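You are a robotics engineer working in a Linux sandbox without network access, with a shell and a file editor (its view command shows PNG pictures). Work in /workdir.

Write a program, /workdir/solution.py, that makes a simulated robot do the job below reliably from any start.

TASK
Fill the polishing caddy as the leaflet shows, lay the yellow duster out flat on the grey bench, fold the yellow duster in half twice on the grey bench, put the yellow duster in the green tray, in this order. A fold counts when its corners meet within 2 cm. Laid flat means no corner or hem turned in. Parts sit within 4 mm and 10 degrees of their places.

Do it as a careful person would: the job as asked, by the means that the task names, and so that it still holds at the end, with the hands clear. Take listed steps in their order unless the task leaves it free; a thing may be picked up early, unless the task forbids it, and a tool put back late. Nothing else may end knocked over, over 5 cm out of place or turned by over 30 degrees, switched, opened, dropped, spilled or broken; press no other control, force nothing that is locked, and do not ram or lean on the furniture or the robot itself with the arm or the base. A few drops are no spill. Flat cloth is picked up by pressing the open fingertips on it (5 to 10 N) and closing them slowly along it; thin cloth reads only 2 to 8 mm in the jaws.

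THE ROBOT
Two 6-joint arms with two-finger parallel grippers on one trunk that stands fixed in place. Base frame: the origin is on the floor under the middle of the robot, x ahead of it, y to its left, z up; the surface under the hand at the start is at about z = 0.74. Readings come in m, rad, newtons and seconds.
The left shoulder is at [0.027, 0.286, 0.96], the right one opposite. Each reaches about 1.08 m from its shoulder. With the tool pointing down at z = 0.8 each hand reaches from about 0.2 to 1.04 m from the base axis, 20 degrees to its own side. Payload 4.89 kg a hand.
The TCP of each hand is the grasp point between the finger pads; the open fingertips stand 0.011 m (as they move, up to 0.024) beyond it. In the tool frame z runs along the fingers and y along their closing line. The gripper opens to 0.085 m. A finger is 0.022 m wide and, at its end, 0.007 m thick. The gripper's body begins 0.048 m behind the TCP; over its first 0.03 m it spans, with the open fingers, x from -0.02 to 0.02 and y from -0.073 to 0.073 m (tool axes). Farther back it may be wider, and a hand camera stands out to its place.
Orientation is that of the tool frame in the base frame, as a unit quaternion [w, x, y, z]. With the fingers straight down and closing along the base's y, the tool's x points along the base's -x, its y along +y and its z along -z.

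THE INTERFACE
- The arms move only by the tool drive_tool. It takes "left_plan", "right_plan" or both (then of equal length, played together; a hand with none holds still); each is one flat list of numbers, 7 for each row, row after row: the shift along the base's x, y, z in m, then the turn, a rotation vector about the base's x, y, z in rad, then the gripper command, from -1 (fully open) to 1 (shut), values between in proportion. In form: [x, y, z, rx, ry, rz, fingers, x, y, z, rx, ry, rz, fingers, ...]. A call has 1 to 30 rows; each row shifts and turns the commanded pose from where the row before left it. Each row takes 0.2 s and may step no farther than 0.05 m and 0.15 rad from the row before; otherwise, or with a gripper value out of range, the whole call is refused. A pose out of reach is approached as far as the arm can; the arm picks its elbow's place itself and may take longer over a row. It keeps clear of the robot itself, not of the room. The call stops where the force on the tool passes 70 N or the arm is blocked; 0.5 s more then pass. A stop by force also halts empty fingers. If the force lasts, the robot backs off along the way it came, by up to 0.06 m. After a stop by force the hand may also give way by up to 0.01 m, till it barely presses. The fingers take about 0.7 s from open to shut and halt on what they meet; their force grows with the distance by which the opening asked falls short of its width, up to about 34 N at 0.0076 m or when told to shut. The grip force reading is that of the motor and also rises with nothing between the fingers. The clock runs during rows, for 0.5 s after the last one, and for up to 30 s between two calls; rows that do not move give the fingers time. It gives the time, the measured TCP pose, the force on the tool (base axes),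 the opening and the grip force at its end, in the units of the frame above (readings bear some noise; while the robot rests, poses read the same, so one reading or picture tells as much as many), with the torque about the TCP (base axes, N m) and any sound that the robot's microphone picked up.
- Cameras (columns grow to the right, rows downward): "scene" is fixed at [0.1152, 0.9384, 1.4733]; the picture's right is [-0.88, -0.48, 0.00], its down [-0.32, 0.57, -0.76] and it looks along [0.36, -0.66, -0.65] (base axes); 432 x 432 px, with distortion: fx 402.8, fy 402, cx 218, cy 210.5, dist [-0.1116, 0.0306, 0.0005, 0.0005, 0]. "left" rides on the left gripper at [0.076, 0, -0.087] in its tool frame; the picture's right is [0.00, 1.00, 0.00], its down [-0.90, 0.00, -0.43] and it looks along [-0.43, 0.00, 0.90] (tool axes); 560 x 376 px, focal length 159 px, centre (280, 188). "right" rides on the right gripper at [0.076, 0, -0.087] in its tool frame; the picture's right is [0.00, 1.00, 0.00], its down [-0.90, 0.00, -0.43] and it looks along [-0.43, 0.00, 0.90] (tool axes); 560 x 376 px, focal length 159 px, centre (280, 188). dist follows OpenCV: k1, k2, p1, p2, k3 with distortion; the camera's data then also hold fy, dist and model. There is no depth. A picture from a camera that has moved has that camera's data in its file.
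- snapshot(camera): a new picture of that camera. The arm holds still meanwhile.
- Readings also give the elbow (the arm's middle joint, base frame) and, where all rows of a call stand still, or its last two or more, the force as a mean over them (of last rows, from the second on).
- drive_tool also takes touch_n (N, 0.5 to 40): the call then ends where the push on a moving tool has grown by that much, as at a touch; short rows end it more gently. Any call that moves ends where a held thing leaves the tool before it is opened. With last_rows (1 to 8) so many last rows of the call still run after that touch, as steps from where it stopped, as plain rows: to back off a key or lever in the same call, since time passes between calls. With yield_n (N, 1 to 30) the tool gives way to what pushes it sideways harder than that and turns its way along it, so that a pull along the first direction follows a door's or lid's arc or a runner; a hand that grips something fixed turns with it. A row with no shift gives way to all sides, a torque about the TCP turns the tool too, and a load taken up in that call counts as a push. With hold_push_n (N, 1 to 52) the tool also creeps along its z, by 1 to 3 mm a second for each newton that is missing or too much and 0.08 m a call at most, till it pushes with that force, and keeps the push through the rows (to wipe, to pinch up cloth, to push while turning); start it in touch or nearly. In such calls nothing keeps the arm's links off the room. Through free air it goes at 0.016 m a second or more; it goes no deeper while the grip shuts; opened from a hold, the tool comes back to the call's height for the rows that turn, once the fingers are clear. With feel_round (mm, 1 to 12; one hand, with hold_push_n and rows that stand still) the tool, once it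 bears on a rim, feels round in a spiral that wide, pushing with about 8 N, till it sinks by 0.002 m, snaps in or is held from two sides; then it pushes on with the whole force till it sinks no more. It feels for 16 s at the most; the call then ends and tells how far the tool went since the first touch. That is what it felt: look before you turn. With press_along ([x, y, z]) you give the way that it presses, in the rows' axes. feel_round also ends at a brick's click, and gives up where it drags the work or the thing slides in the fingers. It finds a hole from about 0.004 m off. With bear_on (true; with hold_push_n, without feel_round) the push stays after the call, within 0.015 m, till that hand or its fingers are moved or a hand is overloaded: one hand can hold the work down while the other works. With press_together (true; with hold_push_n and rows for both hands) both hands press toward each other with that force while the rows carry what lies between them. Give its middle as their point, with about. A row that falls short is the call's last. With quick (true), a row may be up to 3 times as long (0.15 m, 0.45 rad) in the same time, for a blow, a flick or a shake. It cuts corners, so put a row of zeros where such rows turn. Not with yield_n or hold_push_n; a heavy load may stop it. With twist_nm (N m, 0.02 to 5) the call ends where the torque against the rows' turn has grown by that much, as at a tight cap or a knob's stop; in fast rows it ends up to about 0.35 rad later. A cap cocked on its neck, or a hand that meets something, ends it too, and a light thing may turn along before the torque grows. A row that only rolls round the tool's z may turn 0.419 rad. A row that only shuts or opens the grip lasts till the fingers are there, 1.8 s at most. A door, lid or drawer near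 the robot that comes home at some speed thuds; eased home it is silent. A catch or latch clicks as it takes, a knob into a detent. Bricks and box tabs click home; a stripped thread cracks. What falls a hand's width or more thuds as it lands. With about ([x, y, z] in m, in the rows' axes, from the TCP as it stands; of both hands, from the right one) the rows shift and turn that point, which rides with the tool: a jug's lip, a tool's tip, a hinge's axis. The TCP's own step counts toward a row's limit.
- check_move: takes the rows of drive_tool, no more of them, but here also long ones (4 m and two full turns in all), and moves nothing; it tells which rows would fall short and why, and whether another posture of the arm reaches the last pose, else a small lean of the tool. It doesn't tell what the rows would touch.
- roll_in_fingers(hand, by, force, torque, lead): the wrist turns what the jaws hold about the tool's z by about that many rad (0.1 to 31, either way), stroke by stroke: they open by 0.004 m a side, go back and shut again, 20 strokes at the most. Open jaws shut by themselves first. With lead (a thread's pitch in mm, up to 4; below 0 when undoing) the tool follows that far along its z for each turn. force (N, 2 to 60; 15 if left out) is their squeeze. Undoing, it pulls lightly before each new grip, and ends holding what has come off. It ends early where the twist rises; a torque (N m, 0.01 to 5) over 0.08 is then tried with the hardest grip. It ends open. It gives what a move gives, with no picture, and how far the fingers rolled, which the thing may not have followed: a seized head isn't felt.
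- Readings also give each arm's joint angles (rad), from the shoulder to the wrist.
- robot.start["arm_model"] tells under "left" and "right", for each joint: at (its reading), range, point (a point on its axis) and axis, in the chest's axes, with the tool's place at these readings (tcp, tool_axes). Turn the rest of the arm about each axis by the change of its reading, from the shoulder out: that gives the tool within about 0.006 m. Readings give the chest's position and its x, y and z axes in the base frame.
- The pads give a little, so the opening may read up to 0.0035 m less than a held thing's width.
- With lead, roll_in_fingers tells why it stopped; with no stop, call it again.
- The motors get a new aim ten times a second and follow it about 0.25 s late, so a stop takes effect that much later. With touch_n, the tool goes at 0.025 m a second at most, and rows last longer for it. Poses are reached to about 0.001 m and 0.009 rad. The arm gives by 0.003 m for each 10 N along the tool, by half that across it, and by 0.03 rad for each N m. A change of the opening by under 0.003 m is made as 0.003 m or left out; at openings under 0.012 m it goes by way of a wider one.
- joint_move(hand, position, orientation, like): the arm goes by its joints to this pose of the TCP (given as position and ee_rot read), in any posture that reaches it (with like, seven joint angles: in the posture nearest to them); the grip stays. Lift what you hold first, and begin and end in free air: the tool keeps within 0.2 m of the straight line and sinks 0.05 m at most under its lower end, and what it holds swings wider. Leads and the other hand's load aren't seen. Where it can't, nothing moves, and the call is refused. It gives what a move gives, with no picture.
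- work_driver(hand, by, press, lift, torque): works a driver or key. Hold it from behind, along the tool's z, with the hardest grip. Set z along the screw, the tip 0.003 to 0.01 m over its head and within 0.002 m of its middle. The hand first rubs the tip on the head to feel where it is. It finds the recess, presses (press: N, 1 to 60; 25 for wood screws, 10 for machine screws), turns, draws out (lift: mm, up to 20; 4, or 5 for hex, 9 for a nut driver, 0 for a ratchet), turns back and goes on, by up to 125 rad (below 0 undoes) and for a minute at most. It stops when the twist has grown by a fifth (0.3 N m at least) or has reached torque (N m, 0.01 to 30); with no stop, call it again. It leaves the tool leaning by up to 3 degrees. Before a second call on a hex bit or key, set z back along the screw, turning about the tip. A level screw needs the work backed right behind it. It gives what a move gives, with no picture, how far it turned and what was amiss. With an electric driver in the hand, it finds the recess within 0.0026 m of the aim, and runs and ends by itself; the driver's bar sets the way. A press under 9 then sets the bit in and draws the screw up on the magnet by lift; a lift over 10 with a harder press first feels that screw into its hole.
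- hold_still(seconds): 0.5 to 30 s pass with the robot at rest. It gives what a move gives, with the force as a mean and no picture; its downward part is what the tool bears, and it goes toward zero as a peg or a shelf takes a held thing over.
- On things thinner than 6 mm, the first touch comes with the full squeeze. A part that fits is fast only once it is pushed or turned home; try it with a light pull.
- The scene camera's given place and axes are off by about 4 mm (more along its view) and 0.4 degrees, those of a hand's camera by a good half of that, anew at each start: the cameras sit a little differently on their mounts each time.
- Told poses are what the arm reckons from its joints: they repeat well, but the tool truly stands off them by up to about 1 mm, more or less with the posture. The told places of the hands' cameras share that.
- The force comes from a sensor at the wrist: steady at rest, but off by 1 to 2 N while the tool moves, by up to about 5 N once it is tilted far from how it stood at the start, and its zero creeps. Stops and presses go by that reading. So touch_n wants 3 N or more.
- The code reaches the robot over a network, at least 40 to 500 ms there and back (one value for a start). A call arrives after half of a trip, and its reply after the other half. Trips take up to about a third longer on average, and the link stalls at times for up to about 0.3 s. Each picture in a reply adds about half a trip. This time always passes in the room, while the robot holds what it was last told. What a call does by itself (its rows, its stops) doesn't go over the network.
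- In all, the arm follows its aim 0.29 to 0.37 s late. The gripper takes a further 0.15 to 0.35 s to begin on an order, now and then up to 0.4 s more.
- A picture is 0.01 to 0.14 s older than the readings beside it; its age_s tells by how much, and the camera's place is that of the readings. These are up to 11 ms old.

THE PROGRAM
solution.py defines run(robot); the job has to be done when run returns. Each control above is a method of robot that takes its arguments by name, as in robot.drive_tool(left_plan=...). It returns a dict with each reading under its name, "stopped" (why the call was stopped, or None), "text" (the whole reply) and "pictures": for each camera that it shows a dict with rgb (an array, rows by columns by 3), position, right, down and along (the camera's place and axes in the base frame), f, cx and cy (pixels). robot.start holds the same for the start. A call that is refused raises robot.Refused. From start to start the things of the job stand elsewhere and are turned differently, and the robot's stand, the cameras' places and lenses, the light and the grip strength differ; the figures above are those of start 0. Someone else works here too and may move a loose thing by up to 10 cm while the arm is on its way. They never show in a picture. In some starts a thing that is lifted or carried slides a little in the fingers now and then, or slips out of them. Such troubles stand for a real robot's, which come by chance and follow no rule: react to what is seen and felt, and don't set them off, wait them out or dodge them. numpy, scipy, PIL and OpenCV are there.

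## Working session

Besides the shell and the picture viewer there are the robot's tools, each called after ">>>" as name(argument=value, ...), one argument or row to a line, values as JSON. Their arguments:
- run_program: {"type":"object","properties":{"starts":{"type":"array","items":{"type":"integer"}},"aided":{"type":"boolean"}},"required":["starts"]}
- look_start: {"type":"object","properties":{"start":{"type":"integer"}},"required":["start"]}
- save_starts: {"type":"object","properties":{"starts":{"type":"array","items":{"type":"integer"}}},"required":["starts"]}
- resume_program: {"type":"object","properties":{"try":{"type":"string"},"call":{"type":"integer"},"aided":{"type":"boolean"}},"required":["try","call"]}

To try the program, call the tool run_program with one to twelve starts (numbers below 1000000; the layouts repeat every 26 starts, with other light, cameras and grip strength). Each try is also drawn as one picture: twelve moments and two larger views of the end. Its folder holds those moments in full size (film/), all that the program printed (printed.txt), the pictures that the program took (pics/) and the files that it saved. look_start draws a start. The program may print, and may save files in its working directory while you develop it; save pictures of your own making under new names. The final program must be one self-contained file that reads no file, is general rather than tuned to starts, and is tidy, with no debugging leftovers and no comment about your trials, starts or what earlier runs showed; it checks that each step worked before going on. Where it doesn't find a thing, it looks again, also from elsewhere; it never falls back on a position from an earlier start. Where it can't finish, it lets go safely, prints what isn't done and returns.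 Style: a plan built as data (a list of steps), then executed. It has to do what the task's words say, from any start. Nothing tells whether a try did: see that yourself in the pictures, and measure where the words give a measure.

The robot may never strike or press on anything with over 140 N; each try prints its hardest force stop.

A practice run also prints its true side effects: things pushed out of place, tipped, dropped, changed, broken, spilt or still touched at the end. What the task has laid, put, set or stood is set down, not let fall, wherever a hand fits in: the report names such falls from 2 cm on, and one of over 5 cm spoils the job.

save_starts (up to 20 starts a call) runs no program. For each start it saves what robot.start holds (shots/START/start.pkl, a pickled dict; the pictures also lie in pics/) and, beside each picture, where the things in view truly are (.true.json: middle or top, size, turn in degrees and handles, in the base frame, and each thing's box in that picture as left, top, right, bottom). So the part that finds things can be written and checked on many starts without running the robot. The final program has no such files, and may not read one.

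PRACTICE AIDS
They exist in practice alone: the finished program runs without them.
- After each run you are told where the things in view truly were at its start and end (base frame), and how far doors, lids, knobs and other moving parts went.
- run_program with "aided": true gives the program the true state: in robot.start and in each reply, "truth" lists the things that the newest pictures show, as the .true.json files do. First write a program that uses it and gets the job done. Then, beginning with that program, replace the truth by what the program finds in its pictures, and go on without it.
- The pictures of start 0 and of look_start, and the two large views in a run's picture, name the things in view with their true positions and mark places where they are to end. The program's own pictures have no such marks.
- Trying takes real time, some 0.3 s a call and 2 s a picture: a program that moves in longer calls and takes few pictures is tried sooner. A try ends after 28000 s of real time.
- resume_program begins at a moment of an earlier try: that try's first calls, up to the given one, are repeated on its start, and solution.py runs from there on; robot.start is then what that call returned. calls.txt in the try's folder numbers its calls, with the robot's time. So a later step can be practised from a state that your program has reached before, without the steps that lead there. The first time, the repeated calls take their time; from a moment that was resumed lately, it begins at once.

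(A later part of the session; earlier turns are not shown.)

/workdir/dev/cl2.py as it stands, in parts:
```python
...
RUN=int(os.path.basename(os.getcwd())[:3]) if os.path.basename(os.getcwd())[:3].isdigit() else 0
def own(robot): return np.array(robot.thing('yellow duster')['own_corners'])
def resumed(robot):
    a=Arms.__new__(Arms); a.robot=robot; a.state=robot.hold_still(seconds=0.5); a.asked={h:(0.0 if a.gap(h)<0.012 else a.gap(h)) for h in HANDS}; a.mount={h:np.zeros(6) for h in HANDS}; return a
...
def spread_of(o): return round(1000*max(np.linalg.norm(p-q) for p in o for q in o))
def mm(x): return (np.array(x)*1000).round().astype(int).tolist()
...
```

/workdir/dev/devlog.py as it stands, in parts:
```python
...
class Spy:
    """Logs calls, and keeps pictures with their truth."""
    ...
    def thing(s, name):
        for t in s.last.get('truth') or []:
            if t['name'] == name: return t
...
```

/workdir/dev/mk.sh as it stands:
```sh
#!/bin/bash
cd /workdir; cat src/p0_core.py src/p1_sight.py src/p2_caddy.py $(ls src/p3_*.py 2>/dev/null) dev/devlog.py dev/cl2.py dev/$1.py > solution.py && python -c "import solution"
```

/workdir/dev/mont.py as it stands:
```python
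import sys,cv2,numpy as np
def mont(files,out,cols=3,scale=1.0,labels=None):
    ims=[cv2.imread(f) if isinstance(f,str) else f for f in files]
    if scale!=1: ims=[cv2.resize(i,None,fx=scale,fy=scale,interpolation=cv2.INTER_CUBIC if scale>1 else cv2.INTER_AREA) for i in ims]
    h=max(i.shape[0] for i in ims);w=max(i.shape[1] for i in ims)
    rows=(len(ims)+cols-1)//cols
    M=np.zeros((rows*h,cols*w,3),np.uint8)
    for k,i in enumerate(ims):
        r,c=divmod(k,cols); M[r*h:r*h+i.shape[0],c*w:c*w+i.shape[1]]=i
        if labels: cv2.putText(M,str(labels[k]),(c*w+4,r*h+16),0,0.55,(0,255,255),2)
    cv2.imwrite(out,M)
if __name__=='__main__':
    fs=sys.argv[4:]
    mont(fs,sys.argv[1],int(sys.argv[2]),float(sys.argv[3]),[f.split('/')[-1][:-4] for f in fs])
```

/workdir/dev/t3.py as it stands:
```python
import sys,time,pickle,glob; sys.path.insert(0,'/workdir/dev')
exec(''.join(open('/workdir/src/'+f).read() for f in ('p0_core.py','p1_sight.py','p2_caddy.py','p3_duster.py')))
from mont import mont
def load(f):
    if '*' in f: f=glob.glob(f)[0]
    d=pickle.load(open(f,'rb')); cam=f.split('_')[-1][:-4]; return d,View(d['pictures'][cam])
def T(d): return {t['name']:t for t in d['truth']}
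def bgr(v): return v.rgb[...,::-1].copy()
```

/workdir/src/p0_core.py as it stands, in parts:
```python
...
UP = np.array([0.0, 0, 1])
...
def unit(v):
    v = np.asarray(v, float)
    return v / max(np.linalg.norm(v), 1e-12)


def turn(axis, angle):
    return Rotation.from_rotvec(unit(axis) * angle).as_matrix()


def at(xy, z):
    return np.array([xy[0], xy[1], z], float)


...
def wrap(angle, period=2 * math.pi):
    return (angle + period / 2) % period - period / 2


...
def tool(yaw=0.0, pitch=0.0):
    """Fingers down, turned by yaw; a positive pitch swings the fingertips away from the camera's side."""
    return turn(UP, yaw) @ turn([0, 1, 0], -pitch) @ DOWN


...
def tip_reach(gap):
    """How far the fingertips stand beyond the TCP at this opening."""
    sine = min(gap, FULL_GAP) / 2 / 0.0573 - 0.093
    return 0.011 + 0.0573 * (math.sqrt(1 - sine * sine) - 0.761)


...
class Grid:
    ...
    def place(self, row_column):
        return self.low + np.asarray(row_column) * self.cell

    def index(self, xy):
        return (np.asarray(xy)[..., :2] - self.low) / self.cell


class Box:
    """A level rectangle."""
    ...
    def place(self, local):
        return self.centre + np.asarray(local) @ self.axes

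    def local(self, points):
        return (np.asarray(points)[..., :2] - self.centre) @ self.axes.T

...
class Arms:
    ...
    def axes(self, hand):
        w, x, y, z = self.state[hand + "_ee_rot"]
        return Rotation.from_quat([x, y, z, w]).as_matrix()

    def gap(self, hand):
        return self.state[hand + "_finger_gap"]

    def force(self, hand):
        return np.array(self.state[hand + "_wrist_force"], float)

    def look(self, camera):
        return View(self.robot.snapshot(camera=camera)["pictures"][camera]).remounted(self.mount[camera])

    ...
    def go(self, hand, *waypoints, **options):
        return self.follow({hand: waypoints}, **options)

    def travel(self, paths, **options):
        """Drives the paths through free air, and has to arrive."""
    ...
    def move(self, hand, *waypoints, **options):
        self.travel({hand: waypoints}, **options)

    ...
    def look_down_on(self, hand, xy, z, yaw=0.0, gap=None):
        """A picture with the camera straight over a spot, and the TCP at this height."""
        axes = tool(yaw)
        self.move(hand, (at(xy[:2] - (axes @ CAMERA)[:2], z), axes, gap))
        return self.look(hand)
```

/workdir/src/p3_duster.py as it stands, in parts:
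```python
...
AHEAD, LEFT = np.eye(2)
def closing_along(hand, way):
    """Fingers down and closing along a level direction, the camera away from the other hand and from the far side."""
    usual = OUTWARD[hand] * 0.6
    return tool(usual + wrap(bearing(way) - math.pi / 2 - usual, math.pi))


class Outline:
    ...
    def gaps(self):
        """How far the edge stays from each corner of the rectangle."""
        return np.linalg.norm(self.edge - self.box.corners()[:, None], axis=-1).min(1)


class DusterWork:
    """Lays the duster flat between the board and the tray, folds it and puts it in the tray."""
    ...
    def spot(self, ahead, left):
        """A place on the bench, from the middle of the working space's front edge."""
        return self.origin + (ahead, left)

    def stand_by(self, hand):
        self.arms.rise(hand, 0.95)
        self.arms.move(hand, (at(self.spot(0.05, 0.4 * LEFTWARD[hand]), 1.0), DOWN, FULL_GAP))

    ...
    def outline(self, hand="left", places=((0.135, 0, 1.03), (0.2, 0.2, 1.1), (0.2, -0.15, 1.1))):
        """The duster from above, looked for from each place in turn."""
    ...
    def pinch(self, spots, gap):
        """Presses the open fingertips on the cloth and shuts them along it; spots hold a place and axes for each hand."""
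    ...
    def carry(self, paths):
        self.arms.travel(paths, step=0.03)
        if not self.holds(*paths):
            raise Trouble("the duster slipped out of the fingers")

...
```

```bash
cd /workdir; ls runs | tr '\n' ' '; for r in 017 018 019 020 021; do echo == $r; grep -h "own=" runs/${r}_start1/log.txt 2>/dev/null | cut -c1-220 | tail -8; tail -3 runs/${r}_start1/printed.txt 2>/dev/null| cut -c1-200; done; cat dev/exp11.py dev/exp12.py | head -50
```

```text
003_start7 004_start7 005_start0 006_start1 006_start11 006_start24 006_start7 007_start1 007_start11 007_start24 008_start0 008_start1 008_start11 008_start19 008_start25 008_start7 009_start0 009_start1 009_start11 009_start13 009_start2 009_start24 009_start7 009_start8 010_start1 011_start1 012_start1 013_start1 014_start1 015_start1 016_start1 017_start1 018_start1 019_start1 020_start1 021_start1 022_start1 023_start1 024_start12 024_start17 024_start2 024_start22 024_start23 024_start3 024_start5 024_start6 025_start0 025_start7 026_start17 026_start22 026_start5 026_start6 027_start12 027_start2 027_start3 027_start4 027_start5 027_start8 028_start1 029_start1 030_start0 030_start10 030_start11 030_start17 030_start18 030_start25 031_start0 031_start10 031_start11 031_start17 031_start18 031_start24 032_start1 033_start1 == 017
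#3 t= real=5 snapshot {'camera': 'left'}  snap001 open=1.0 top=0.744 own=[[0.778, 0.364, 0.741], [0.775, 0.047, 0.741], [0.46, 0.053, 0.741], [0.462, 0.365, 0.741]]
#9 t= real=64 snapshot {'camera': 'left'}  snap002 open=0.1 top=0.916 own=[[0.747, 0.359, 0.759], [0.749, 0.044, 0.759], [0.743, 0.043, 0.76], [0.747, 0.356, 0.757]]
#11 t= real=78 snapshot {'camera': 'left'}  snap003 open=0.49 top=0.764 own=[[0.637, 0.363, 0.742], [0.639, 0.045, 0.742], [0.635, 0.044, 0.741], [0.635, 0.361, 0.741]]
#15 t= real=97 snapshot {'camera': 'left'}  snap004 open=0.51 top=0.751 own=[[0.637, 0.363, 0.742], [0.639, 0.045, 0.742], [0.635, 0.044, 0.741], [0.635, 0.361, 0.741]]
#22 t= real=185 snapshot {'camera': 'scene'}  snap005 open=0.07 top=0.919 own=[[0.655, 0.33, 0.774], [0.644, 0.309, 0.762], [0.633, 0.327, 0.744], [0.644, 0.34, 0.76]]
#24 t= real=205 snapshot {'camera': 'right'}  snap006 open=0.26 top=0.775 own=[[0.659, 0.219, 0.741], [0.653, 0.217, 0.741], [0.634, 0.247, 0.741], [0.645, 0.237, 0.747]]
#29 t= real=223 snapshot {'camera': 'left'}  snap007 open=0.28 top=0.771 own=[[0.658, 0.221, 0.741], [0.651, 0.219, 0.742], [0.633, 0.248, 0.741], [0.643, 0.239, 0.747]]
== 018
#51 t= real=318 snapshot {'camera': 'left'}  snap010 open=0.44 top=0.779 own=[[0.687, 0.299, 0.741], [0.666, 0.103, 0.742], [0.657, 0.075, 0.741], [0.668, 0.325, 0.745]]
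#56 t= real=349 snapshot {'camera': 'left'}  snap011 open=0.41 top=0.8 own=[[0.668, 0.278, 0.777], [0.675, 0.087, 0.745], [0.661, 0.065, 0.741], [0.653, 0.294, 0.758]]
#61 t= real=375 snapshot {'camera': 'left'}  snap012 open=0.43 top=0.779 own=[[0.666, 0.275, 0.757], [0.675, 0.087, 0.745], [0.661, 0.065, 0.741], [0.662, 0.293, 0.743]]
#66 t= real=414 snapshot {'camera': 'left'}  snap013 open=0.39 top=0.806 own=[[0.674, 0.265, 0.741], [0.686, 0.12, 0.75], [0.677, 0.094, 0.741], [0.675, 0.299, 0.743]]
#71 t= real=441 snapshot {'camera': 'left'}  snap014 open=0.42 top=0.785 own=[[0.671, 0.265, 0.745], [0.683, 0.098, 0.748], [0.672, 0.074, 0.742], [0.674, 0.299, 0.743]]
#76 t= real=505 snapshot {'camera': 'left'}  snap015 open=0.36 top=0.787 own=[[0.672, 0.269, 0.741], [0.671, 0.116, 0.756], [0.678, 0.113, 0.741], [0.674, 0.303, 0.743]]
#81 t= real=538 snapshot {'camera': 'left'}  snap016 open=0.4 top=0.778 own=[[0.672, 0.269, 0.741], [0.68, 0.104, 0.75], [0.676, 0.087, 0.741], [0.674, 0.303, 0.743]]
#83 t= real=542 snapshot {'camera': 'left'}  snap017 open=0.4 top=0.778 own=[[0.672, 0.269, 0.741], [0.68, 0.103, 0.75], [0.676, 0.087, 0.741], [0.674, 0.303, 0.743]]
(0.28, 0.08, 7, 0.2, 2) dt 4.9 z 0.7566 0.7682 gap 0.0082 gf 28.6 lifted 0.0043 17.9 y [0.278, 0.087, 0.065, 0.294] after [0.275, 0.087, 0.065, 0.293]
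(0.205, 0.065, 10, 0, 6) dt 4.8 z 0.7595 0.7659 gap 0.0039 gf 29.9 lifted 0.0039 29.7 y [0.265, 0.12, 0.094, 0.299] after [0.265, 0.098, 0.074, 0.299]
(0.15, 0.065, 18, 0, 2) dt 8.4 z 0.7598 0.7659 gap 0.0039 gf 10.8 lifted 0.0035 10.2 y [0.269, 0.116, 0.113, 0.303] after [0.269, 0.104, 0.087, 0.303]
== 019
#2 t= real=3 snapshot {'camera': 'left'}  snap001 open=0.51 top=0.751 own=[[0.637, 0.363, 0.742], [0.639, 0.045, 0.742], [0.635, 0.044, 0.741], [0.635, 0.361, 0.741]]
#9 t= real=58 snapshot {'camera': 'scene'}  snap002 open=0.07 top=0.914 own=[[0.665, 0.068, 0.785], [0.648, 0.045, 0.761], [0.617, 0.083, 0.741], [0.643, 0.081, 0.759]]
#11 t= real=80 snapshot {'camera': 'right'}  snap003 open=0.26 top=0.784 own=[[0.671, 0.208, 0.745], [0.648, 0.158, 0.741], [0.619, 0.131, 0.741], [0.643, 0.168, 0.741]]
#15 t= real=98 snapshot {'camera': 'left'}  snap004 open=0.3 top=0.773 own=[[0.671, 0.208, 0.745], [0.648, 0.158, 0.741], [0.619, 0.131, 0.741], [0.643, 0.168, 0.741]]
#16 t= real=99 snapshot {'camera': 'left'}  snap005 open=0.3 top=0.773 own=[[0.671, 0.208, 0.745], [0.648, 0.158, 0.741], [0.619, 0.131, 0.741], [0.643, 0.168, 0.741]]
#22 t= real=166 snapshot {'camera': 'scene'}  snap006 open=0.09 top=0.909 own=[[0.667, 0.361, 0.803], [0.663, 0.341, 0.786], [0.658, 0.352, 0.749], [0.671, 0.367, 0.789]]
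#24 t= real=193 snapshot {'camera': 'scene'}  snap007 open=0.24 top=0.801 own=[[0.71, 0.475, 0.755], [0.673, 0.429, 0.746], [0.661, 0.399, 0.745], [0.686, 0.44, 0.745]]
#28 t= real=222 snapshot {'camera': 'left'}  snap008 open=0.28 top=0.786 own=[[0.712, 0.481, 0.755], [0.675, 0.437, 0.745], [0.662, 0.406, 0.745], [0.688, 0.447, 0.745]]
== 020
#2 t= real=3 snapshot {'camera': 'left'}  snap001 open=0.51 top=0.751 own=[[0.637, 0.363, 0.742], [0.639, 0.045, 0.742], [0.635, 0.044, 0.741], [0.635, 0.361, 0.741]]
#8 t= real=26 snapshot {'camera': 'left'}  snap002 open=0.51 top=0.75 own=[[0.637, 0.363, 0.742], [0.639, 0.045, 0.742], [0.635, 0.044, 0.741], [0.635, 0.361, 0.741]]
#10 t= real=34 snapshot {'camera': 'scene'}  snap003 open=0.51 top=0.75 own=[[0.637, 0.363, 0.742], [0.639, 0.045, 0.742], [0.635, 0.044, 0.741], [0.635, 0.361, 0.741]]
[[-0.03, -0.02, -0.01], [0.05, -0.11, 0.03]]
both dy [0.0, 0.0, 0.0, 0.0] dx [0.0, 0.0, 0.0, 0.0] [0.0, 0.0]
hang [176.0, 176.0, 176.0, 176.0] [637.0, 639.0, 635.0, 635.0] [0.0, 0.0]
== 021
#2 t= real=2 snapshot {'camera': 'left'}  snap001 open=0.51 top=0.751 own=[[0.637, 0.363, 0.742], [0.639, 0.045, 0.742], [0.635, 0.044, 0.741], [0.635, 0.361, 0.741]]
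#8 t= real=11 snapshot {'camera': 'left'}  snap002 open=0.51 top=0.751 own=[[0.637, 0.363, 0.742], [0.639, 0.045, 0.742], [0.635, 0.044, 0.741], [0.635, 0.361, 0.741]]
#13 t= real=45 snapshot {'camera': 'left'}  snap003 open=0.44 top=0.769 own=[[0.607, 0.354, 0.742], [0.601, 0.046, 0.742], [0.599, 0.046, 0.741], [0.607, 0.353, 0.741]]
#15 t= real=65 snapshot {'camera': 'scene'}  snap004 open=0.18 top=0.89 own=[[0.494, 0.236, 0.742], [0.58, 0.115, 0.742], [0.577, 0.111, 0.741], [0.497, 0.239, 0.741]]
[[0.01, -0.09, 0.04]]
near dy [-9.0, 1.0, 2.0, -8.0] dx [-30.0, -38.0, -36.0, -28.0] [0.0753, 0.0047]
hang [186.0, 186.0, 187.0, 187.0] [494.0, 580.0, 577.0, 497.0] [0.0, 0.0043]
def run(robot):
    robot=Spy(robot); a=resumed(robot); h='left'
    def trial(y,gap,push,lean,rows=2,inset=0.018):
        q=[0.638-inset,y]
        a.go(h,(at(q,0.81),tool(0,-lean),gap),(at(q,0.772 if gap<0.06 else 0.766),))
        a.go(h,(at(q,0.745),),touch_n=4); z0=a.place(h)[2]; t=a.state['time']
        a.go(h,(None,),(None,),*[(None,None,gap*(1-(k+1)/rows)) for k in range(rows)],(None,),hold_push_n=push)
        s=a.state; r=[(y,gap,push,lean,rows),'dt %.1f'%(s['time']-t),'z %.4f %.4f'%(z0,a.place(h)[2]),'gap',s['left_finger_gap'],'gf',s['left_grasp_force']]
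        a.go(h,(at(q,0.785),),(None,),(None,)); s=a.state
        a.look('left'); o=own(robot)
        r+=['lifted',s['left_finger_gap'],s['left_grasp_force'],'y',o[:,1].tolist()]
        a.go(h,(at(q,0.772),)); a.go(h,(at(q,0.755),),touch_n=3)
        a.go(h,(None,),(None,),(None,None,gap*0.5),(None,None,gap),(None,),hold_push_n=6)
        a.go(h,(at(q,0.81),)); a.look('left'); o=own(robot)
        print(*r,'after',o[:,1].tolist())
    trial(0.205,0.05,7,0)
    trial(0.13,0.08,7,0)
    trial(0.28,0.05,12,0)
    trial(0.205,0.08,12,0)
    trial(0.13,0.05,4,0)
    trial(0.28,0.08,7,0.2)
    trial(0.205,0.065,10,0,6)
    trial(0.15,0.065,18,0)
    topv(a,robot,0.45,0.205)
def fold2(a,robot,front,yc):
    b=box(a.look('left'),front,yc); b=b[np.argsort(-b[:,0])]
    f,n=b[:2].mean(0),b[2:].mean(0); h=unit(f-n); y=math.atan2(h[1],h[0])
    sp={'left':(f-h*0.016,tool(y,-0.1)),'right':(n+h*0.016,tool(y,0.3))}
    a.follow({k:[(at(q+(h if k=='left' else -h)*0.05,0.9),R,0.075)] for k,(q,R) in sp.items()})
    a.into=np.zeros(2); pinchN(a,sp,0.075)
    s=np.linalg.norm(a.place('left')-a.place('right')); xm=front+0.12; X={'left':xm+s/2-0.001,'right':xm-s/2+0.001}; R={'left':tool(0,-0.1),'right':tool(0,0.3)}
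    must(a.follow({k:[(at([X[k],a.place(k)[1]],0.85),R[k]),(at([X[k],yc-0.05],0.91),),(at([X[k],yc-0.14],0.91),),(None,)] for k in HANDS},step=0.03))
    holding(a); a.look('scene')
    must(a.follow({k:[(at([X[k],yc-0.05],0.86),),(at([X[k],yc+0.04],0.787),),(at([X[k],yc+0.08],0.778),)] for k in HANDS},step=0.03))
    a.look('right')
    a.follow({h:[(None,None,0.04),(None,),(a.place(h)+[0,0.03,0.015],),(a.place(h)+[0,0.04,0.07],)] for h in HANDS})
    a.follow({'right':[(at([front+0.0,yc-0.3],0.98),)]})
    return topv(a,robot,front,yc)
def tray_frame(robot):
    t=robot.thing('green tray'); return np.array(t['centre'][:2]), wrap(math.radians(t['yaw']),math.pi/2)
def carry1(a,robot,b,front,yc):
    c,ty=tray_frame(robot); h='left'
    b=b[np.argsort(-b[:,1])]; m=b[:2].mean(0); d=unit(m-b[2:].mean(0)); y=math.atan2(d[1],d[0])-math.pi/2
    gap=0.075
    pinchN(a,{h:(m-d*(gap/2+0.008),tool(y))},gap)
    D=heading(ty+math.pi/2); p=a.place(h)
    must(a.go(h,(p+at(d*0.0,0.05),),(p+at(d*0.02,0.11),),(at(c-D*0.13,0.89),tool(ty)),(None,),step=0.03))
    a.look('scene')
    must(a.go(h,(at(c-D*0.10,0.86),),(at(c-D*0.02,0.80),),(at(c+D*0.02,0.782),),step=0.02))
    a.look('scene')
```

View /workdir/runs/033_start1/film.png

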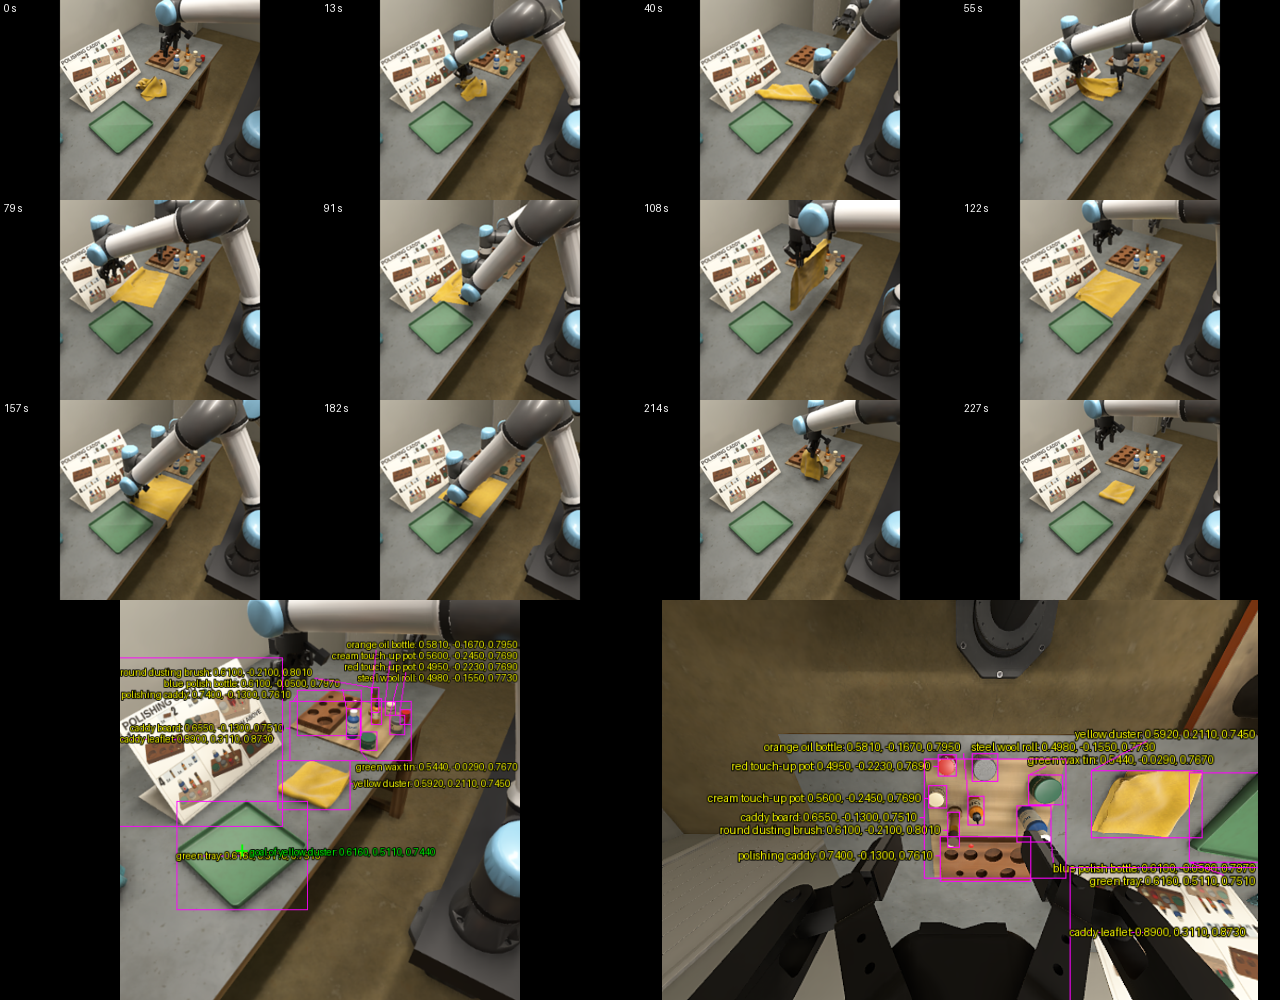

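```bash
cd /workdir; cat > dev/exp16.py <<'E'
def leaning(axes,way,lean): return turn(np.cross(UP,at(way,0)),lean)@axes
def rel(robot,a,tag,w=LEFT,hand='left'):
    robot.snapshot(camera=hand); o=own(robot); t=robot.thing('yellow duster'); e=(o-o.mean(0))[:,:2]
    print(tag,'spread',spread_of(o),'along',mm(e@w),'across',mm(e@[w[1],-w[0]]),'len',mm((a.place(hand)-o.mean(0))[:2]@w),'top',t['top_z'],'gap',a.gap(hand),a.state[hand+'_grasp_force']); return o
def run(robot):
    robot=Spy(robot); a=resumed(robot); a.look('left'); o0=own(robot); d=DusterWork(a,None); d.origin=np.array([0.445,0.205])
    far=o0.mean(0)[:2]; L=o0[o0[:,1]>far[1]].mean(0)[:2]; Rr=o0[o0[:,1]<far[1]].mean(0)[:2]; w=unit(L-Rr); n=np.array([w[1],-w[0]])
    d.stand_by('right')
    c=far-n*0.075; h='left'
    d.pinch({h:(c,closing_along(h,w))},0.085)
    a.look('left'); e=own(robot)-o0; print('pinched dy',mm(e[:,1]),'dx',mm(e[:,0]),a.gap(h))
    R=closing_along(h,LEFT); s=d.spot(0.14,-0.17)
    d.carry({h:[(at(c,0.86),),(at(c-0.04*LEFT,0.915),)]})
    def lay(tag,prof,s=s,way=LEFT,R=R,step=0.03):
        d.carry({h:[(at(a.place(h)[:2],0.92),),(at(s,0.92),R),(None,),(None,),(None,)]})
        robot.snapshot(camera='left'); print('hang',mm(a.place(h)-own(robot)))
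        a.travel({h:[(at(s+way*r,z),leaning(R,way,l)) for r,z,l in prof]},step=step)
        rel(robot,a,tag,way)
        d.carry({h:[(at(a.place(h)[:2]-0.1*way,0.9),R)]})
    lay('P1',[(0.05,0.875,0),(0.13,0.865,0.3),(0.23,0.785,0.7),(0.26,0.773,0.75)])
    lay('P2',[(0.28,0.775,0.75)])
    lay('P4',[(0.05,0.875,0),(0.13,0.865,0),(0.23,0.785,0),(0.26,0.773,0)])
    lay('P3',[(0,0.8,0.5),(0.04,0.785,0.75),(0.26,0.775,0.75)],d.spot(-0.05,0),AHEAD,tool(-math.pi/2))
    lay('P1',[(0.05,0.875,0),(0.13,0.865,0.3),(0.23,0.785,0.7),(0.26,0.773,0.75)])
E
bash dev/mk.sh exp16
```

```text
(no output)
```

>>> resume_program(
  try="017_start1",
  call=91,
  aided=true,
)

```text
start 1: the program ran to its end; ended at 263 s after 34 calls; force stops 0; side effects: duster is still touched; picture: runs/034_start1/film.png
truly, at the start (base frame, m): green wax tin middle [0.544, -0.029, 0.767], turned 176.0 degrees; steel wool roll middle [0.498, -0.155, 0.773], turned 41.0 degrees; red touch-up pot middle [0.495, -0.223, 0.769], turned 45.0 degrees; cream touch-up pot middle [0.56, -0.245, 0.769], turned 127.0 degrees; blue polish bottle middle [0.61, -0.05, 0.797], turned -90.0 degrees; orange oil bottle middle [0.581, -0.167, 0.795], turned -157.0 degrees; round dusting brush middle [0.61, -0.21, 0.801], turned -90.0 degrees; yellow duster middle [0.641, 0.199, 0.758], its own corners [[0.705, 0.241, 0.741], [0.737, 0.153, 0.741], [0.605, 0.224, 0.758], [0.604, 0.304, 0.741]], 26% lying open; grey bench top [0.845, 0.2, 0.74], turned -90.0 degrees; duster tray top [0.616, 0.511, 0.744], turned -101.0 degrees; polishing caddy middle [0.74, -0.13, 0.761], turned -90.0 degrees; caddy board middle [0.655, -0.13, 0.751], turned -90.0 degrees; green tray middle [0.616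, 0.511, 0.751], turned -101.0 degrees; caddy leaflet middle [0.89, 0.311, 0.873], turned -93.0 degrees
truly, at the end (base frame, m): green wax tin middle [0.544, -0.029, 0.767], turned 176.0 degrees; steel wool roll middle [0.498, -0.155, 0.773], turned 41.0 degrees; red touch-up pot middle [0.495, -0.223, 0.769], turned 45.0 degrees; cream touch-up pot middle [0.56, -0.245, 0.769], turned 127.0 degrees; blue polish bottle middle [0.61, -0.05, 0.797], turned -90.0 degrees; orange oil bottle middle [0.581, -0.167, 0.795], turned -157.0 degrees; round dusting brush middle [0.61, -0.21, 0.801], turned -90.0 degrees; yellow duster middle [0.587, 0.188, 0.821], its own corners [[0.648, 0.171, 0.746], [0.637, 0.151, 0.746], [0.637, 0.155, 0.743], [0.645, 0.178, 0.741]], 7% lying open; grey bench top [0.845, 0.2, 0.74], turned -90.0 degrees; duster tray top [0.616, 0.511, 0.744], turned -101.0 degrees; caddy board middle [0.655, -0.13, 0.751], turned -90.0 degrees; caddy leaflet middle [0.89, 0.311, 0.873], turned -93.0 degrees; polishing caddy middle [0.74, -0.13, 0.761], turned -90.0 degrees; green tray middle [0.616, 0.511, 0.751], turned -101.0 degrees
pinched dy [-32, 34, 34, -31] dx [1, 0, 1, 1] 0.0039
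hang [[-80, -4, 149], [-61, 32, 154], [-61, 26, 155], [-72, -8, 154]]
P1 spread 17 along [10, -4, -5, -2] across [7, -2, -2, -2] len 139 top 0.78 gap 0.0039 29.0
hang [[-76, 5, 150], [-58, 29, 156], [-60, 24, 158], [-68, -2, 157]]
P2 spread 20 along [12, -4, -6, -3] across [7, -1, -2, -3] len 139 top 0.781 gap 0.0035 30.2
hang [[-76, 3, 151], [-59, 28, 156], [-62, 24, 159], [-68, -3, 159]]
P4 spread 16 along [10, -5, -4, -1] across [5, -1, -1, -4] len 124 top 0.783 gap 0.0039 30.0
hang [[13, 69, 152], [35, 50, 158], [32, 53, 160], [7, 64, 160]]
P3 spread 11 along [3, -1, -2, 0] across [5, -5, -1, 1] len 140 top 0.78 gap 0.0035 29.6
hang [[-58, 19, 156], [-46, 35, 159], [-49, 30, 161], [-57, 16, 162]]
P1 spread 14 along [9, -3, -5, -2] across [4, -1, -1, -3] len 141 top 0.778 gap 0.0031 29.9
```

```bash
cd /workdir; python - <<'E'
s=open('dev/exp16.py').read()
head=s[:s.index("    lay('P1'")]
head=head.replace("c=far-n*0.075","c=far-n*0.075-w*0.003").replace("        d.carry({h:[(at(a.place(h)[:2]-0.1*way,0.9),R)]})\n","")
open('dev/exp17.py','w').write(head+'''    P1=[(0.05,0.875,0),(0.13,0.865,0.3),(0.23,0.785,0.7),(0.26,0.773,0.75)]
    def release():
        p=a.place(h)
        a.go(h,(None,None,0.022),(None,),(p+at(LEFT*0.04,0.012),),(p+at(LEFT*0.06,0.1),R),step=0.02)
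        sh=d.outline(); rel(robot,a,'released'); print('   box',mm(sh.box.size),round(sh.box.yaw,2),mm(sh.gaps()),'edge beyond TCP',mm(sh.box.place((0,sh.box.size[1]/2))-p[:2])); return p,sh
    lay('P1',P1); p,sh=release()
    # G1: scoop
    e=sh.box.place((0.005,sh.box.size[1]/2)); Rl=leaning(R,LEFT,0.75)
    a.move(h,(at(e+0.05*LEFT,0.85),Rl,0.04),(at(e+0.04*LEFT,0.785),))
    a.go(h,(at(e+0.04*LEFT,0.76),),touch_n=3); z=a.place(h)[2]; print('z',z)
    a.go(h,(at(e+0.04*LEFT,z+0.0005),),(at(e-0.012*LEFT,z+0.0005),),step=0.015); rel(robot,a,'scooped')
    a.go(h,(None,None,0.0),(None,)); rel(robot,a,'shut')
    if a.gap(h)>0.002:
        d.carry({h:[(at(a.place(h)[:2]-0.1*LEFT,0.9),R)]}); lay('G1',P1); p,sh=release()
    else: a.go(h,(at(a.place(h),0.9),R,0.05)); sh=d.outline()
    e=sh.box.place((0.005,sh.box.size[1]/2))
    d.pinch({h:(e-0.012*LEFT,R)},0.055); rel(robot,a,'G2 pinched')
    if a.gap(h)>0.002:
        d.carry({h:[(at(a.place(h)[:2]-0.1*LEFT,0.9),R)]}); lay('G2',P1); p,sh=release()
''')
E
bash dev/mk.sh exp17
```

```text
(no output)
```

>>> resume_program(
  try="017_start1",
  call=91,
  aided=true,
)

```text
start 1: the program ran to its end; ended at 285 s after 49 calls; force stops 0; side effects: none; picture: runs/035_start1/film.png
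truly, at the start (base frame, m): green wax tin middle [0.544, -0.029, 0.767], turned 176.0 degrees; steel wool roll middle [0.498, -0.155, 0.773], turned 41.0 degrees; red touch-up pot middle [0.495, -0.223, 0.769], turned 45.0 degrees; cream touch-up pot middle [0.56, -0.245, 0.769], turned 127.0 degrees; blue polish bottle middle [0.61, -0.05, 0.797], turned -90.0 degrees; orange oil bottle middle [0.581, -0.167, 0.795], turned -157.0 degrees; round dusting brush middle [0.61, -0.21, 0.801], turned -90.0 degrees; yellow duster middle [0.641, 0.199, 0.758], its own corners [[0.705, 0.241, 0.741], [0.737, 0.153, 0.741], [0.605, 0.224, 0.758], [0.604, 0.304, 0.741]], 26% lying open; grey bench top [0.845, 0.2, 0.74], turned -90.0 degrees; duster tray top [0.616, 0.511, 0.744], turned -101.0 degrees; polishing caddy middle [0.74, -0.13, 0.761], turned -90.0 degrees; caddy board middle [0.655, -0.13, 0.751], turned -90.0 degrees; green tray middle [0.616, 0.511, 0.751], turned -101.0 degrees; caddy leaflet middle [0.89, 0.311, 0.873], turned -93.0 degrees
truly, at the end (base frame, m): green wax tin middle [0.544, -0.029, 0.767], turned 176.0 degrees; steel wool roll middle [0.498, -0.155, 0.773], turned 41.0 degrees; red touch-up pot middle [0.495, -0.223, 0.769], turned 45.0 degrees; cream touch-up pot middle [0.56, -0.245, 0.769], turned 127.0 degrees; blue polish bottle middle [0.61, -0.05, 0.797], turned -90.0 degrees; orange oil bottle middle [0.581, -0.167, 0.795], turned -157.0 degrees; round dusting brush middle [0.61, -0.21, 0.801], turned -90.0 degrees; yellow duster middle [0.575, 0.218, 0.746], its own corners [[0.647, 0.138, 0.741], [0.596, 0.145, 0.746], [0.644, 0.133, 0.745], [0.647, 0.134, 0.742]], 25% lying open; grey bench top [0.845, 0.2, 0.74],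 turned -90.0 degrees; duster tray top [0.611, 0.464, 0.744], turned -98.0 degrees; caddy board middle [0.655, -0.13, 0.751], turned -90.0 degrees; caddy leaflet middle [0.89, 0.311, 0.873], turned -93.0 degrees; polishing caddy middle [0.74, -0.13, 0.761], turned -90.0 degrees; green tray middle [0.611, 0.464, 0.751], turned -98.0 degrees
pinched dy [-35, 39, 35, -34] dx [3, -4, 0, 3] 0.0055
hang [[-74, -6, 152], [-50, 27, 152], [-56, 25, 157], [-68, -9, 156]]
P1 spread 10 along [4, 1, -2, -3] across [5, -4, -1, -1] len 139 top 0.779 gap 0.0035 29.9
released spread 9 along [4, 1, -3, -3] across [5, -3, 0, -1] len 49 top 0.76 gap 0.0846 0.1
   box [160, 163] -0.02 [4, 5, 5, 7] edge beyond TCP [0, 26]
z 0.7755
scooped spread 10 along [5, 1, -3, -3] across [5, -3, 0, -1] len 152 top 0.76 gap 0.0406 0.1
shut spread 10 along [4, 0, -2, -3] across [5, -3, 0, -1] len 153 top 0.765 gap 0.0109 30.0
hang [[-67, -16, 170], [-29, 22, 172], [-66, 7, 177], [-58, -17, 179]]
G1 spread 42 along [8, -2, -4, -2] across [14, -27, 6, 7] len 162 top 0.791 gap 0.0027 30.3
released spread 42 along [8, -3, -4, -2] across [14, -27, 6, 7] len 73 top 0.786 gap 0.085 0.1
   box [158, 167] -0.04 [12, 12, 9, 9] edge beyond TCP [2, 6]
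G2 pinched spread 44 along [5, 6, -7, -5] across [14, -30, 7, 8] len 132 top 0.782 gap 0.0031 30.1
hang [[-48, -25, 171], [-14, 32, 152], [-62, 21, 167], [-40, -10, 173]]
G2 spread 53 along [1, 8, -4, -4] across [13, -38, 11, 13] len 157 top 0.775 gap 0.0031 29.7
released spread 52 along [1, 7, -5, -4] across [14, -37, 11, 14] len 67 top 0.776 gap 0.085 0.0
   box [155, 168] -0.06 [11, 12, 19, 5] edge beyond TCP [-7, 11]
```

```bash
cd /workdir; tail -4 runs/031_start11/printed.txt runs/031_start17/printed.txt; grep -h snapshot runs/031_start1[17]/log.txt | tail -0; for r in 11 17; do grep snapshot runs/031_start$r/log.txt | tail -3 | cut -c1-220; done
cat > dev/v35.py <<'E'
exec(open('/workdir/dev/t3.py').read())
import sys
run=sys.argv[1]; ims=[];lab=[]
for k in sys.argv[2:]:
    d,v=load(f'runs/{run}/snap{int(k):03d}*'); im=bgr(v)[:260,100:460]; ims.append(im); lab.append(k)
mont(ims,'view/a.png',4,1,lab)
E
grep snapshot runs/035_start1/log.txt | cut -c1-90; python dev/v35.py 035_start1 4 5 7 8 9 10 11 13
```

```text
#160 t= real=867 snapshot {'camera': 'left'}  snap033 open=0.23 top=0.777 own=[[0.66, -0.011, 0.741], [0.638, 0.001, 0.741], [0.631, 0.025, 0.766], [0.649, 0.025, 0.741]]
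#170 t= real=997 snapshot {'camera': 'left'}  snap034 open=0.2 top=0.787 own=[[0.726, 0.407, 0.745], [0.727, 0.413, 0.745], [0.684, 0.43, 0.753], [0.701, 0.424, 0.745]]
#172 t= real=999 snapshot {'camera': 'left'}  snap035 open=0.2 top=0.787 own=[[0.726, 0.407, 0.745], [0.727, 0.413, 0.745], [0.684, 0.43, 0.753], [0.701, 0.424, 0.745]]
#159 t= real=984 snapshot {'camera': 'left'}  snap037 open=0.22 top=0.788 own=[[0.61, 0.078, 0.741], [0.606, 0.088, 0.741], [0.55, 0.106, 0.747], [0.61, 0.107, 0.766]]
#169 t= real=1087 snapshot {'camera': 'left'}  snap038 open=0.21 top=0.787 own=[[0.602, 0.387, 0.745], [0.588, 0.417, 0.745], [0.523, 0.398, 0.745], [0.582, 0.428, 0.782]]
#171 t= real=1090 snapshot {'camera': 'left'}  snap039 open=0.21 top=0.787 own=[[0.602, 0.387, 0.745], [0.588, 0.417, 0.745], [0.523, 0.398, 0.745], [0.582, 0.428, 0.782]]
#2 t= real=3 snapshot {'camera': 'left'}  snap001 open=0.51 top=0.751 own=[[0.637, 0.363, 
#8 t= real=67 snapshot {'camera': 'left'}  snap002 open=0.4 top=0.785 own=[[0.64, 0.328, 0
#11 t= real=95 snapshot {'camera': 'left'}  snap003 open=0.08 top=0.927 own=[[0.66, 0.041,
#13 t= real=119 snapshot {'camera': 'left'}  snap004 open=0.24 top=0.779 own=[[0.663, 0.16
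#17 t= real=136 snapshot {'camera': 'left'}  snap005 open=0.26 top=0.76 own=[[0.663, 0.16,
#18 t= real=137 snapshot {'camera': 'left'}  snap006 open=0.26 top=0.76 own=[[0.663, 0.16,
#22 t= real=147 snapshot {'camera': 'left'}  snap007 open=0.26 top=0.76 own=[[0.663, 0.16,
#24 t= real=157 snapshot {'camera': 'left'}  snap008 open=0.25 top=0.765 own=[[0.663, 0.15
#27 t= real=186 snapshot {'camera': 'left'}  snap009 open=0.09 top=0.909 own=[[0.652, 0.05
#29 t= real=206 snapshot {'camera': 'left'}  snap010 open=0.25 top=0.791 own=[[0.661, 0.14
#33 t= real=222 snapshot {'camera': 'left'}  snap011 open=0.26 top=0.786 own=[[0.661, 0.14
#34 t= real=224 snapshot {'camera': 'left'}  snap012 open=0.26 top=0.786 own=[[0.661, 0.14
#39 t= real=263 snapshot {'camera': 'left'}  snap013 open=0.23 top=0.782 own=[[0.662, 0.16
#42 t= real=287 snapshot {'camera': 'left'}  snap014 open=0.09 top=0.919 own=[[0.633, 0.06
#44 t= real=307 snapshot {'camera': 'left'}  snap015 open=0.24 top=0.775 own=[[0.647, 0.13
#48 t= real=320 snapshot {'camera': 'left'}  snap016 open=0.25 top=0.776 own=[[0.647, 0.13
#49 t= real=321 snapshot {'camera': 'left'}  snap017 open=0.25 top=0.776 own=[[0.647, 0.13tail: option used in invalid context -- 4
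```

View /workdir/view/a.png

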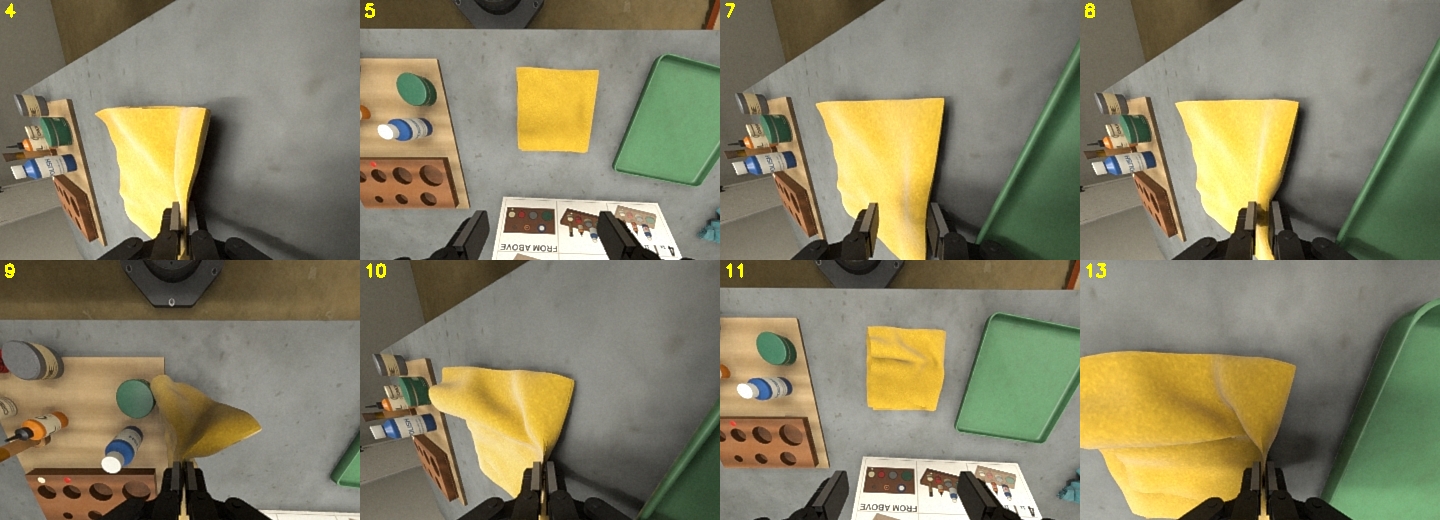

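```bash
cd /workdir; sed -n 104,110p runs/035_start1/calls.txt | cut -c1-100; cat > dev/exp18.py <<'E'
def leaning(axes,way,lean): return turn(np.cross(UP,at(way,0)),lean)@axes
def rel(robot,a,tag,w=LEFT,hand='left'):
    robot.snapshot(camera=hand); o=own(robot); t=robot.thing('yellow duster'); e=(o-o.mean(0))[:,:2]
    print(tag,'spread',spread_of(o),'along',mm(e@w),'across',mm(e@[w[1],-w[0]]),'len',mm((a.place(hand)-o.mean(0))[:2]@w),'top',t['top_z'],'gap',a.gap(hand),a.state[hand+'_grasp_force'],'F',a.force(hand)); return o
def run(robot):
    robot=Spy(robot); a=resumed(robot); d=DusterWork(a,None); d.origin=np.array([0.445,0.205]); h='left'
    sh=d.outline(); t=robot.thing('green tray'); tray=Box(t['centre'],wrap(math.radians(t['yaw']),math.pi/2),(0.23,0.23))
    w=sh.box.axes[1]; e=sh.box.place((0.005,sh.box.size[1]/2)); lean=0.6
    R=leaning(closing_along(h,w),w,lean); low=-R[:,1]*np.sign(R[2,1])
    def tcp(tip,gap): return tip-R[:,2]*tip_reach(gap)-low*(gap/2+0.007)
    g=0.04
    a.move(h,(tcp(at(e+0.02*w,0.85),g),R,g),(tcp(at(e+0.02*w,0.75),g),))
    a.go(h,(tcp(at(e+0.02*w,0.73),g),),touch_n=3); z=a.place(h)[2]-tcp(np.zeros(3),g)[2]; print('z',z)
    tip=at(e-0.016*w,z+0.0005)
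    a.go(h,(tcp(tip,g),),step=0.012); rel(robot,a,'scooped')
    a.go(h,*[(tcp(tip,k),None,k) for k in (0.03,0.02,0.01,0.0)],(None,)); rel(robot,a,'shut')
    p=a.place(h); W=tray.axes[1]; R2=leaning(closing_along(h,W),W,lean)
    d.carry({h:[(at(p[:2]+0.01*w,0.81),),(at(tray.place((0,-0.115)),0.825),R2)]}); rel(robot,a,'at rim',W)
    d.carry({h:[(at(tray.place((0,-0.02)),0.81),),(at(tray.place((0,0.035)),0.785),),(at(tray.place((0,0.065)),0.777),)]}); rel(robot,a,'in',W)
    p=a.place(h)
    a.go(h,(None,None,0.022),(None,),(p+at(W*0.025,0.025),),(p+at(W*0.04,0.1),),step=0.02)
    a.look_down_on(h,tray.centre,1.0,gap=0.085); rel(robot,a,'end',W); print(mm(tray.local(robot.thing('yellow duster')['corners'])))
E
bash dev/mk.sh exp18
```

```text
104 223.9 s snapshot
105 227.5 s drive_tool
106 228.8 s drive_tool
107 230.6 s drive_tool
108 230.8 s snapshot
109 231.3 s snapshot
110 233.8 s drive_tool
```

>>> resume_program(
  try="035_start1",
  call=108,
  aided=true,
)

```text
start 1: the program ran to its end; ended at 254 s after 17 calls; force stops 0; side effects: none; picture: runs/036_start1/film.png
truly, at the start (base frame, m): green wax tin middle [0.544, -0.029, 0.767], turned 176.0 degrees; steel wool roll middle [0.498, -0.155, 0.773], turned 41.0 degrees; red touch-up pot middle [0.495, -0.223, 0.769], turned 45.0 degrees; cream touch-up pot middle [0.56, -0.245, 0.769], turned 127.0 degrees; blue polish bottle middle [0.61, -0.05, 0.797], turned -90.0 degrees; orange oil bottle middle [0.581, -0.167, 0.795], turned -157.0 degrees; round dusting brush middle [0.61, -0.21, 0.801], turned -90.0 degrees; yellow duster middle [0.641, 0.199, 0.758], its own corners [[0.705, 0.241, 0.741], [0.737, 0.153, 0.741], [0.605, 0.224, 0.758], [0.604, 0.304, 0.741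]], 26% lying open; grey bench top [0.845, 0.2, 0.74], turned -90.0 degrees; duster tray top [0.616, 0.511, 0.744], turned -101.0 degrees; polishing caddy middle [0.74, -0.13, 0.761], turned -90.0 degrees; caddy board middle [0.655, -0.13, 0.751], turned -90.0 degrees; green tray middle [0.616, 0.511, 0.751], turned -101.0 degrees; caddy leaflet middle [0.89, 0.311, 0.873], turned -93.0 degrees
truly, at the end (base frame, m): green wax tin middle [0.544, -0.029, 0.767], turned 176.0 degrees; steel wool roll middle [0.498, -0.155, 0.773], turned 41.0 degrees; red touch-up pot middle [0.495, -0.223, 0.769], turned 45.0 degrees; cream touch-up pot middle [0.56, -0.245, 0.769], turned 127.0 degrees; blue polish bottle middle [0.61, -0.05, 0.797], turned -90.0 degrees; orange oil bottle middle [0.581, -0.167, 0.795], turned -157.0 degrees; round dusting brush middle [0.61, -0.21, 0.801], turned -90.0 degrees; yellow duster middle [0.61, 0.499, 0.748], its own corners [[0.67, 0.41, 0.745], [0.668, 0.421, 0.75], [0.664, 0.406, 0.747], [0.663, 0.405, 0.746]], 27% lying open; grey bench top [0.845, 0.2, 0.74], turned -90.0 degrees; duster tray top [0.616, 0.511, 0.744], turned -101.0 degrees; green tray middle [0.616, 0.511, 0.751], turned -101.0 degrees; caddy board middle [0.655, -0.13, 0.751], turned -90.0 degrees; caddy leaflet middle [0.89, 0.311, 0.873], turned -93.0 degrees; polishing caddy middle [0.74, -0.13, 0.761], turned -90.0 degrees; teal painting t-shirt middle [0.851, 0.787, 0.771], its own corners (two of the hem, then the upper outer ends) [[0.817, 0.774, 0.747], [0.844, 0.771, 0.741], [0.908, 0.702, 0.741], [0.823, 0.889, 0.741]], the middle of its top edge [0.894, 0.805, 0.742], 21% lying open
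z 0.7387496532343503
scooped spread 10 along [5, 1, -2, -3] across [5, -3, 0, -1] len 140 top 0.764 gap 0.0406 0.4 F [0.1 3.  1.5]
shut spread 14 along [3, 8, -5, -6] across [4, -2, -2, -2] len 156 top 0.768 gap 0.0109 27.0 F [ 1.  -0.2  7.2]
at rim spread 15 along [3, 8, -5, -5] across [4, -2, -1, -1] len 121 top 0.817 gap 0.0109 27.1 F [0.4 2.6 1.2]
in spread 17 along [0, 11, -5, -6] across [4, 0, -2, -2] len 155 top 0.771 gap 0.0109 26.9 F [0.  2.3 1.4]
end spread 17 along [0, 11, -5, -6] across [4, 0, -1, -2] len 104 top 0.764 gap 0.085 0.0 F [ 0.2  0.7 -0.1]
[[-87, -87], [66, -95], [76, 62], [-82, 71]]
```

```bash
cd /workdir; python - <<'E'
s=open('dev/exp18.py').read()
s=s.replace("lean=0.6\n","lean,g,depth,mode=[(0.6,0.04,0.016,0),(0.6,0.055,0.01,0),(0.7,0.045,0.016,1)][RUN%3]; print(lean,g,depth,mode)\n").replace("    g=0.04\n","").replace("e-0.016*w","e-depth*w").replace("e+0.02*w","e+0.012*w")
s=s.replace("a.go(h,*[(tcp(tip,k),None,k) for k in (0.03,0.02,0.01,0.0)],(None,))","a.go(h,*([(tcp(tip-at(w,0)*(g-k)*0.6,k),None,k) for k in g*np.array([0.75,0.5,0.25,0])] if mode else [(None,None,0.0)]),(None,))")
open('dev/exp18.py','w').write(s)
E
bash dev/mk.sh exp18
```

```text
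(no output)
```

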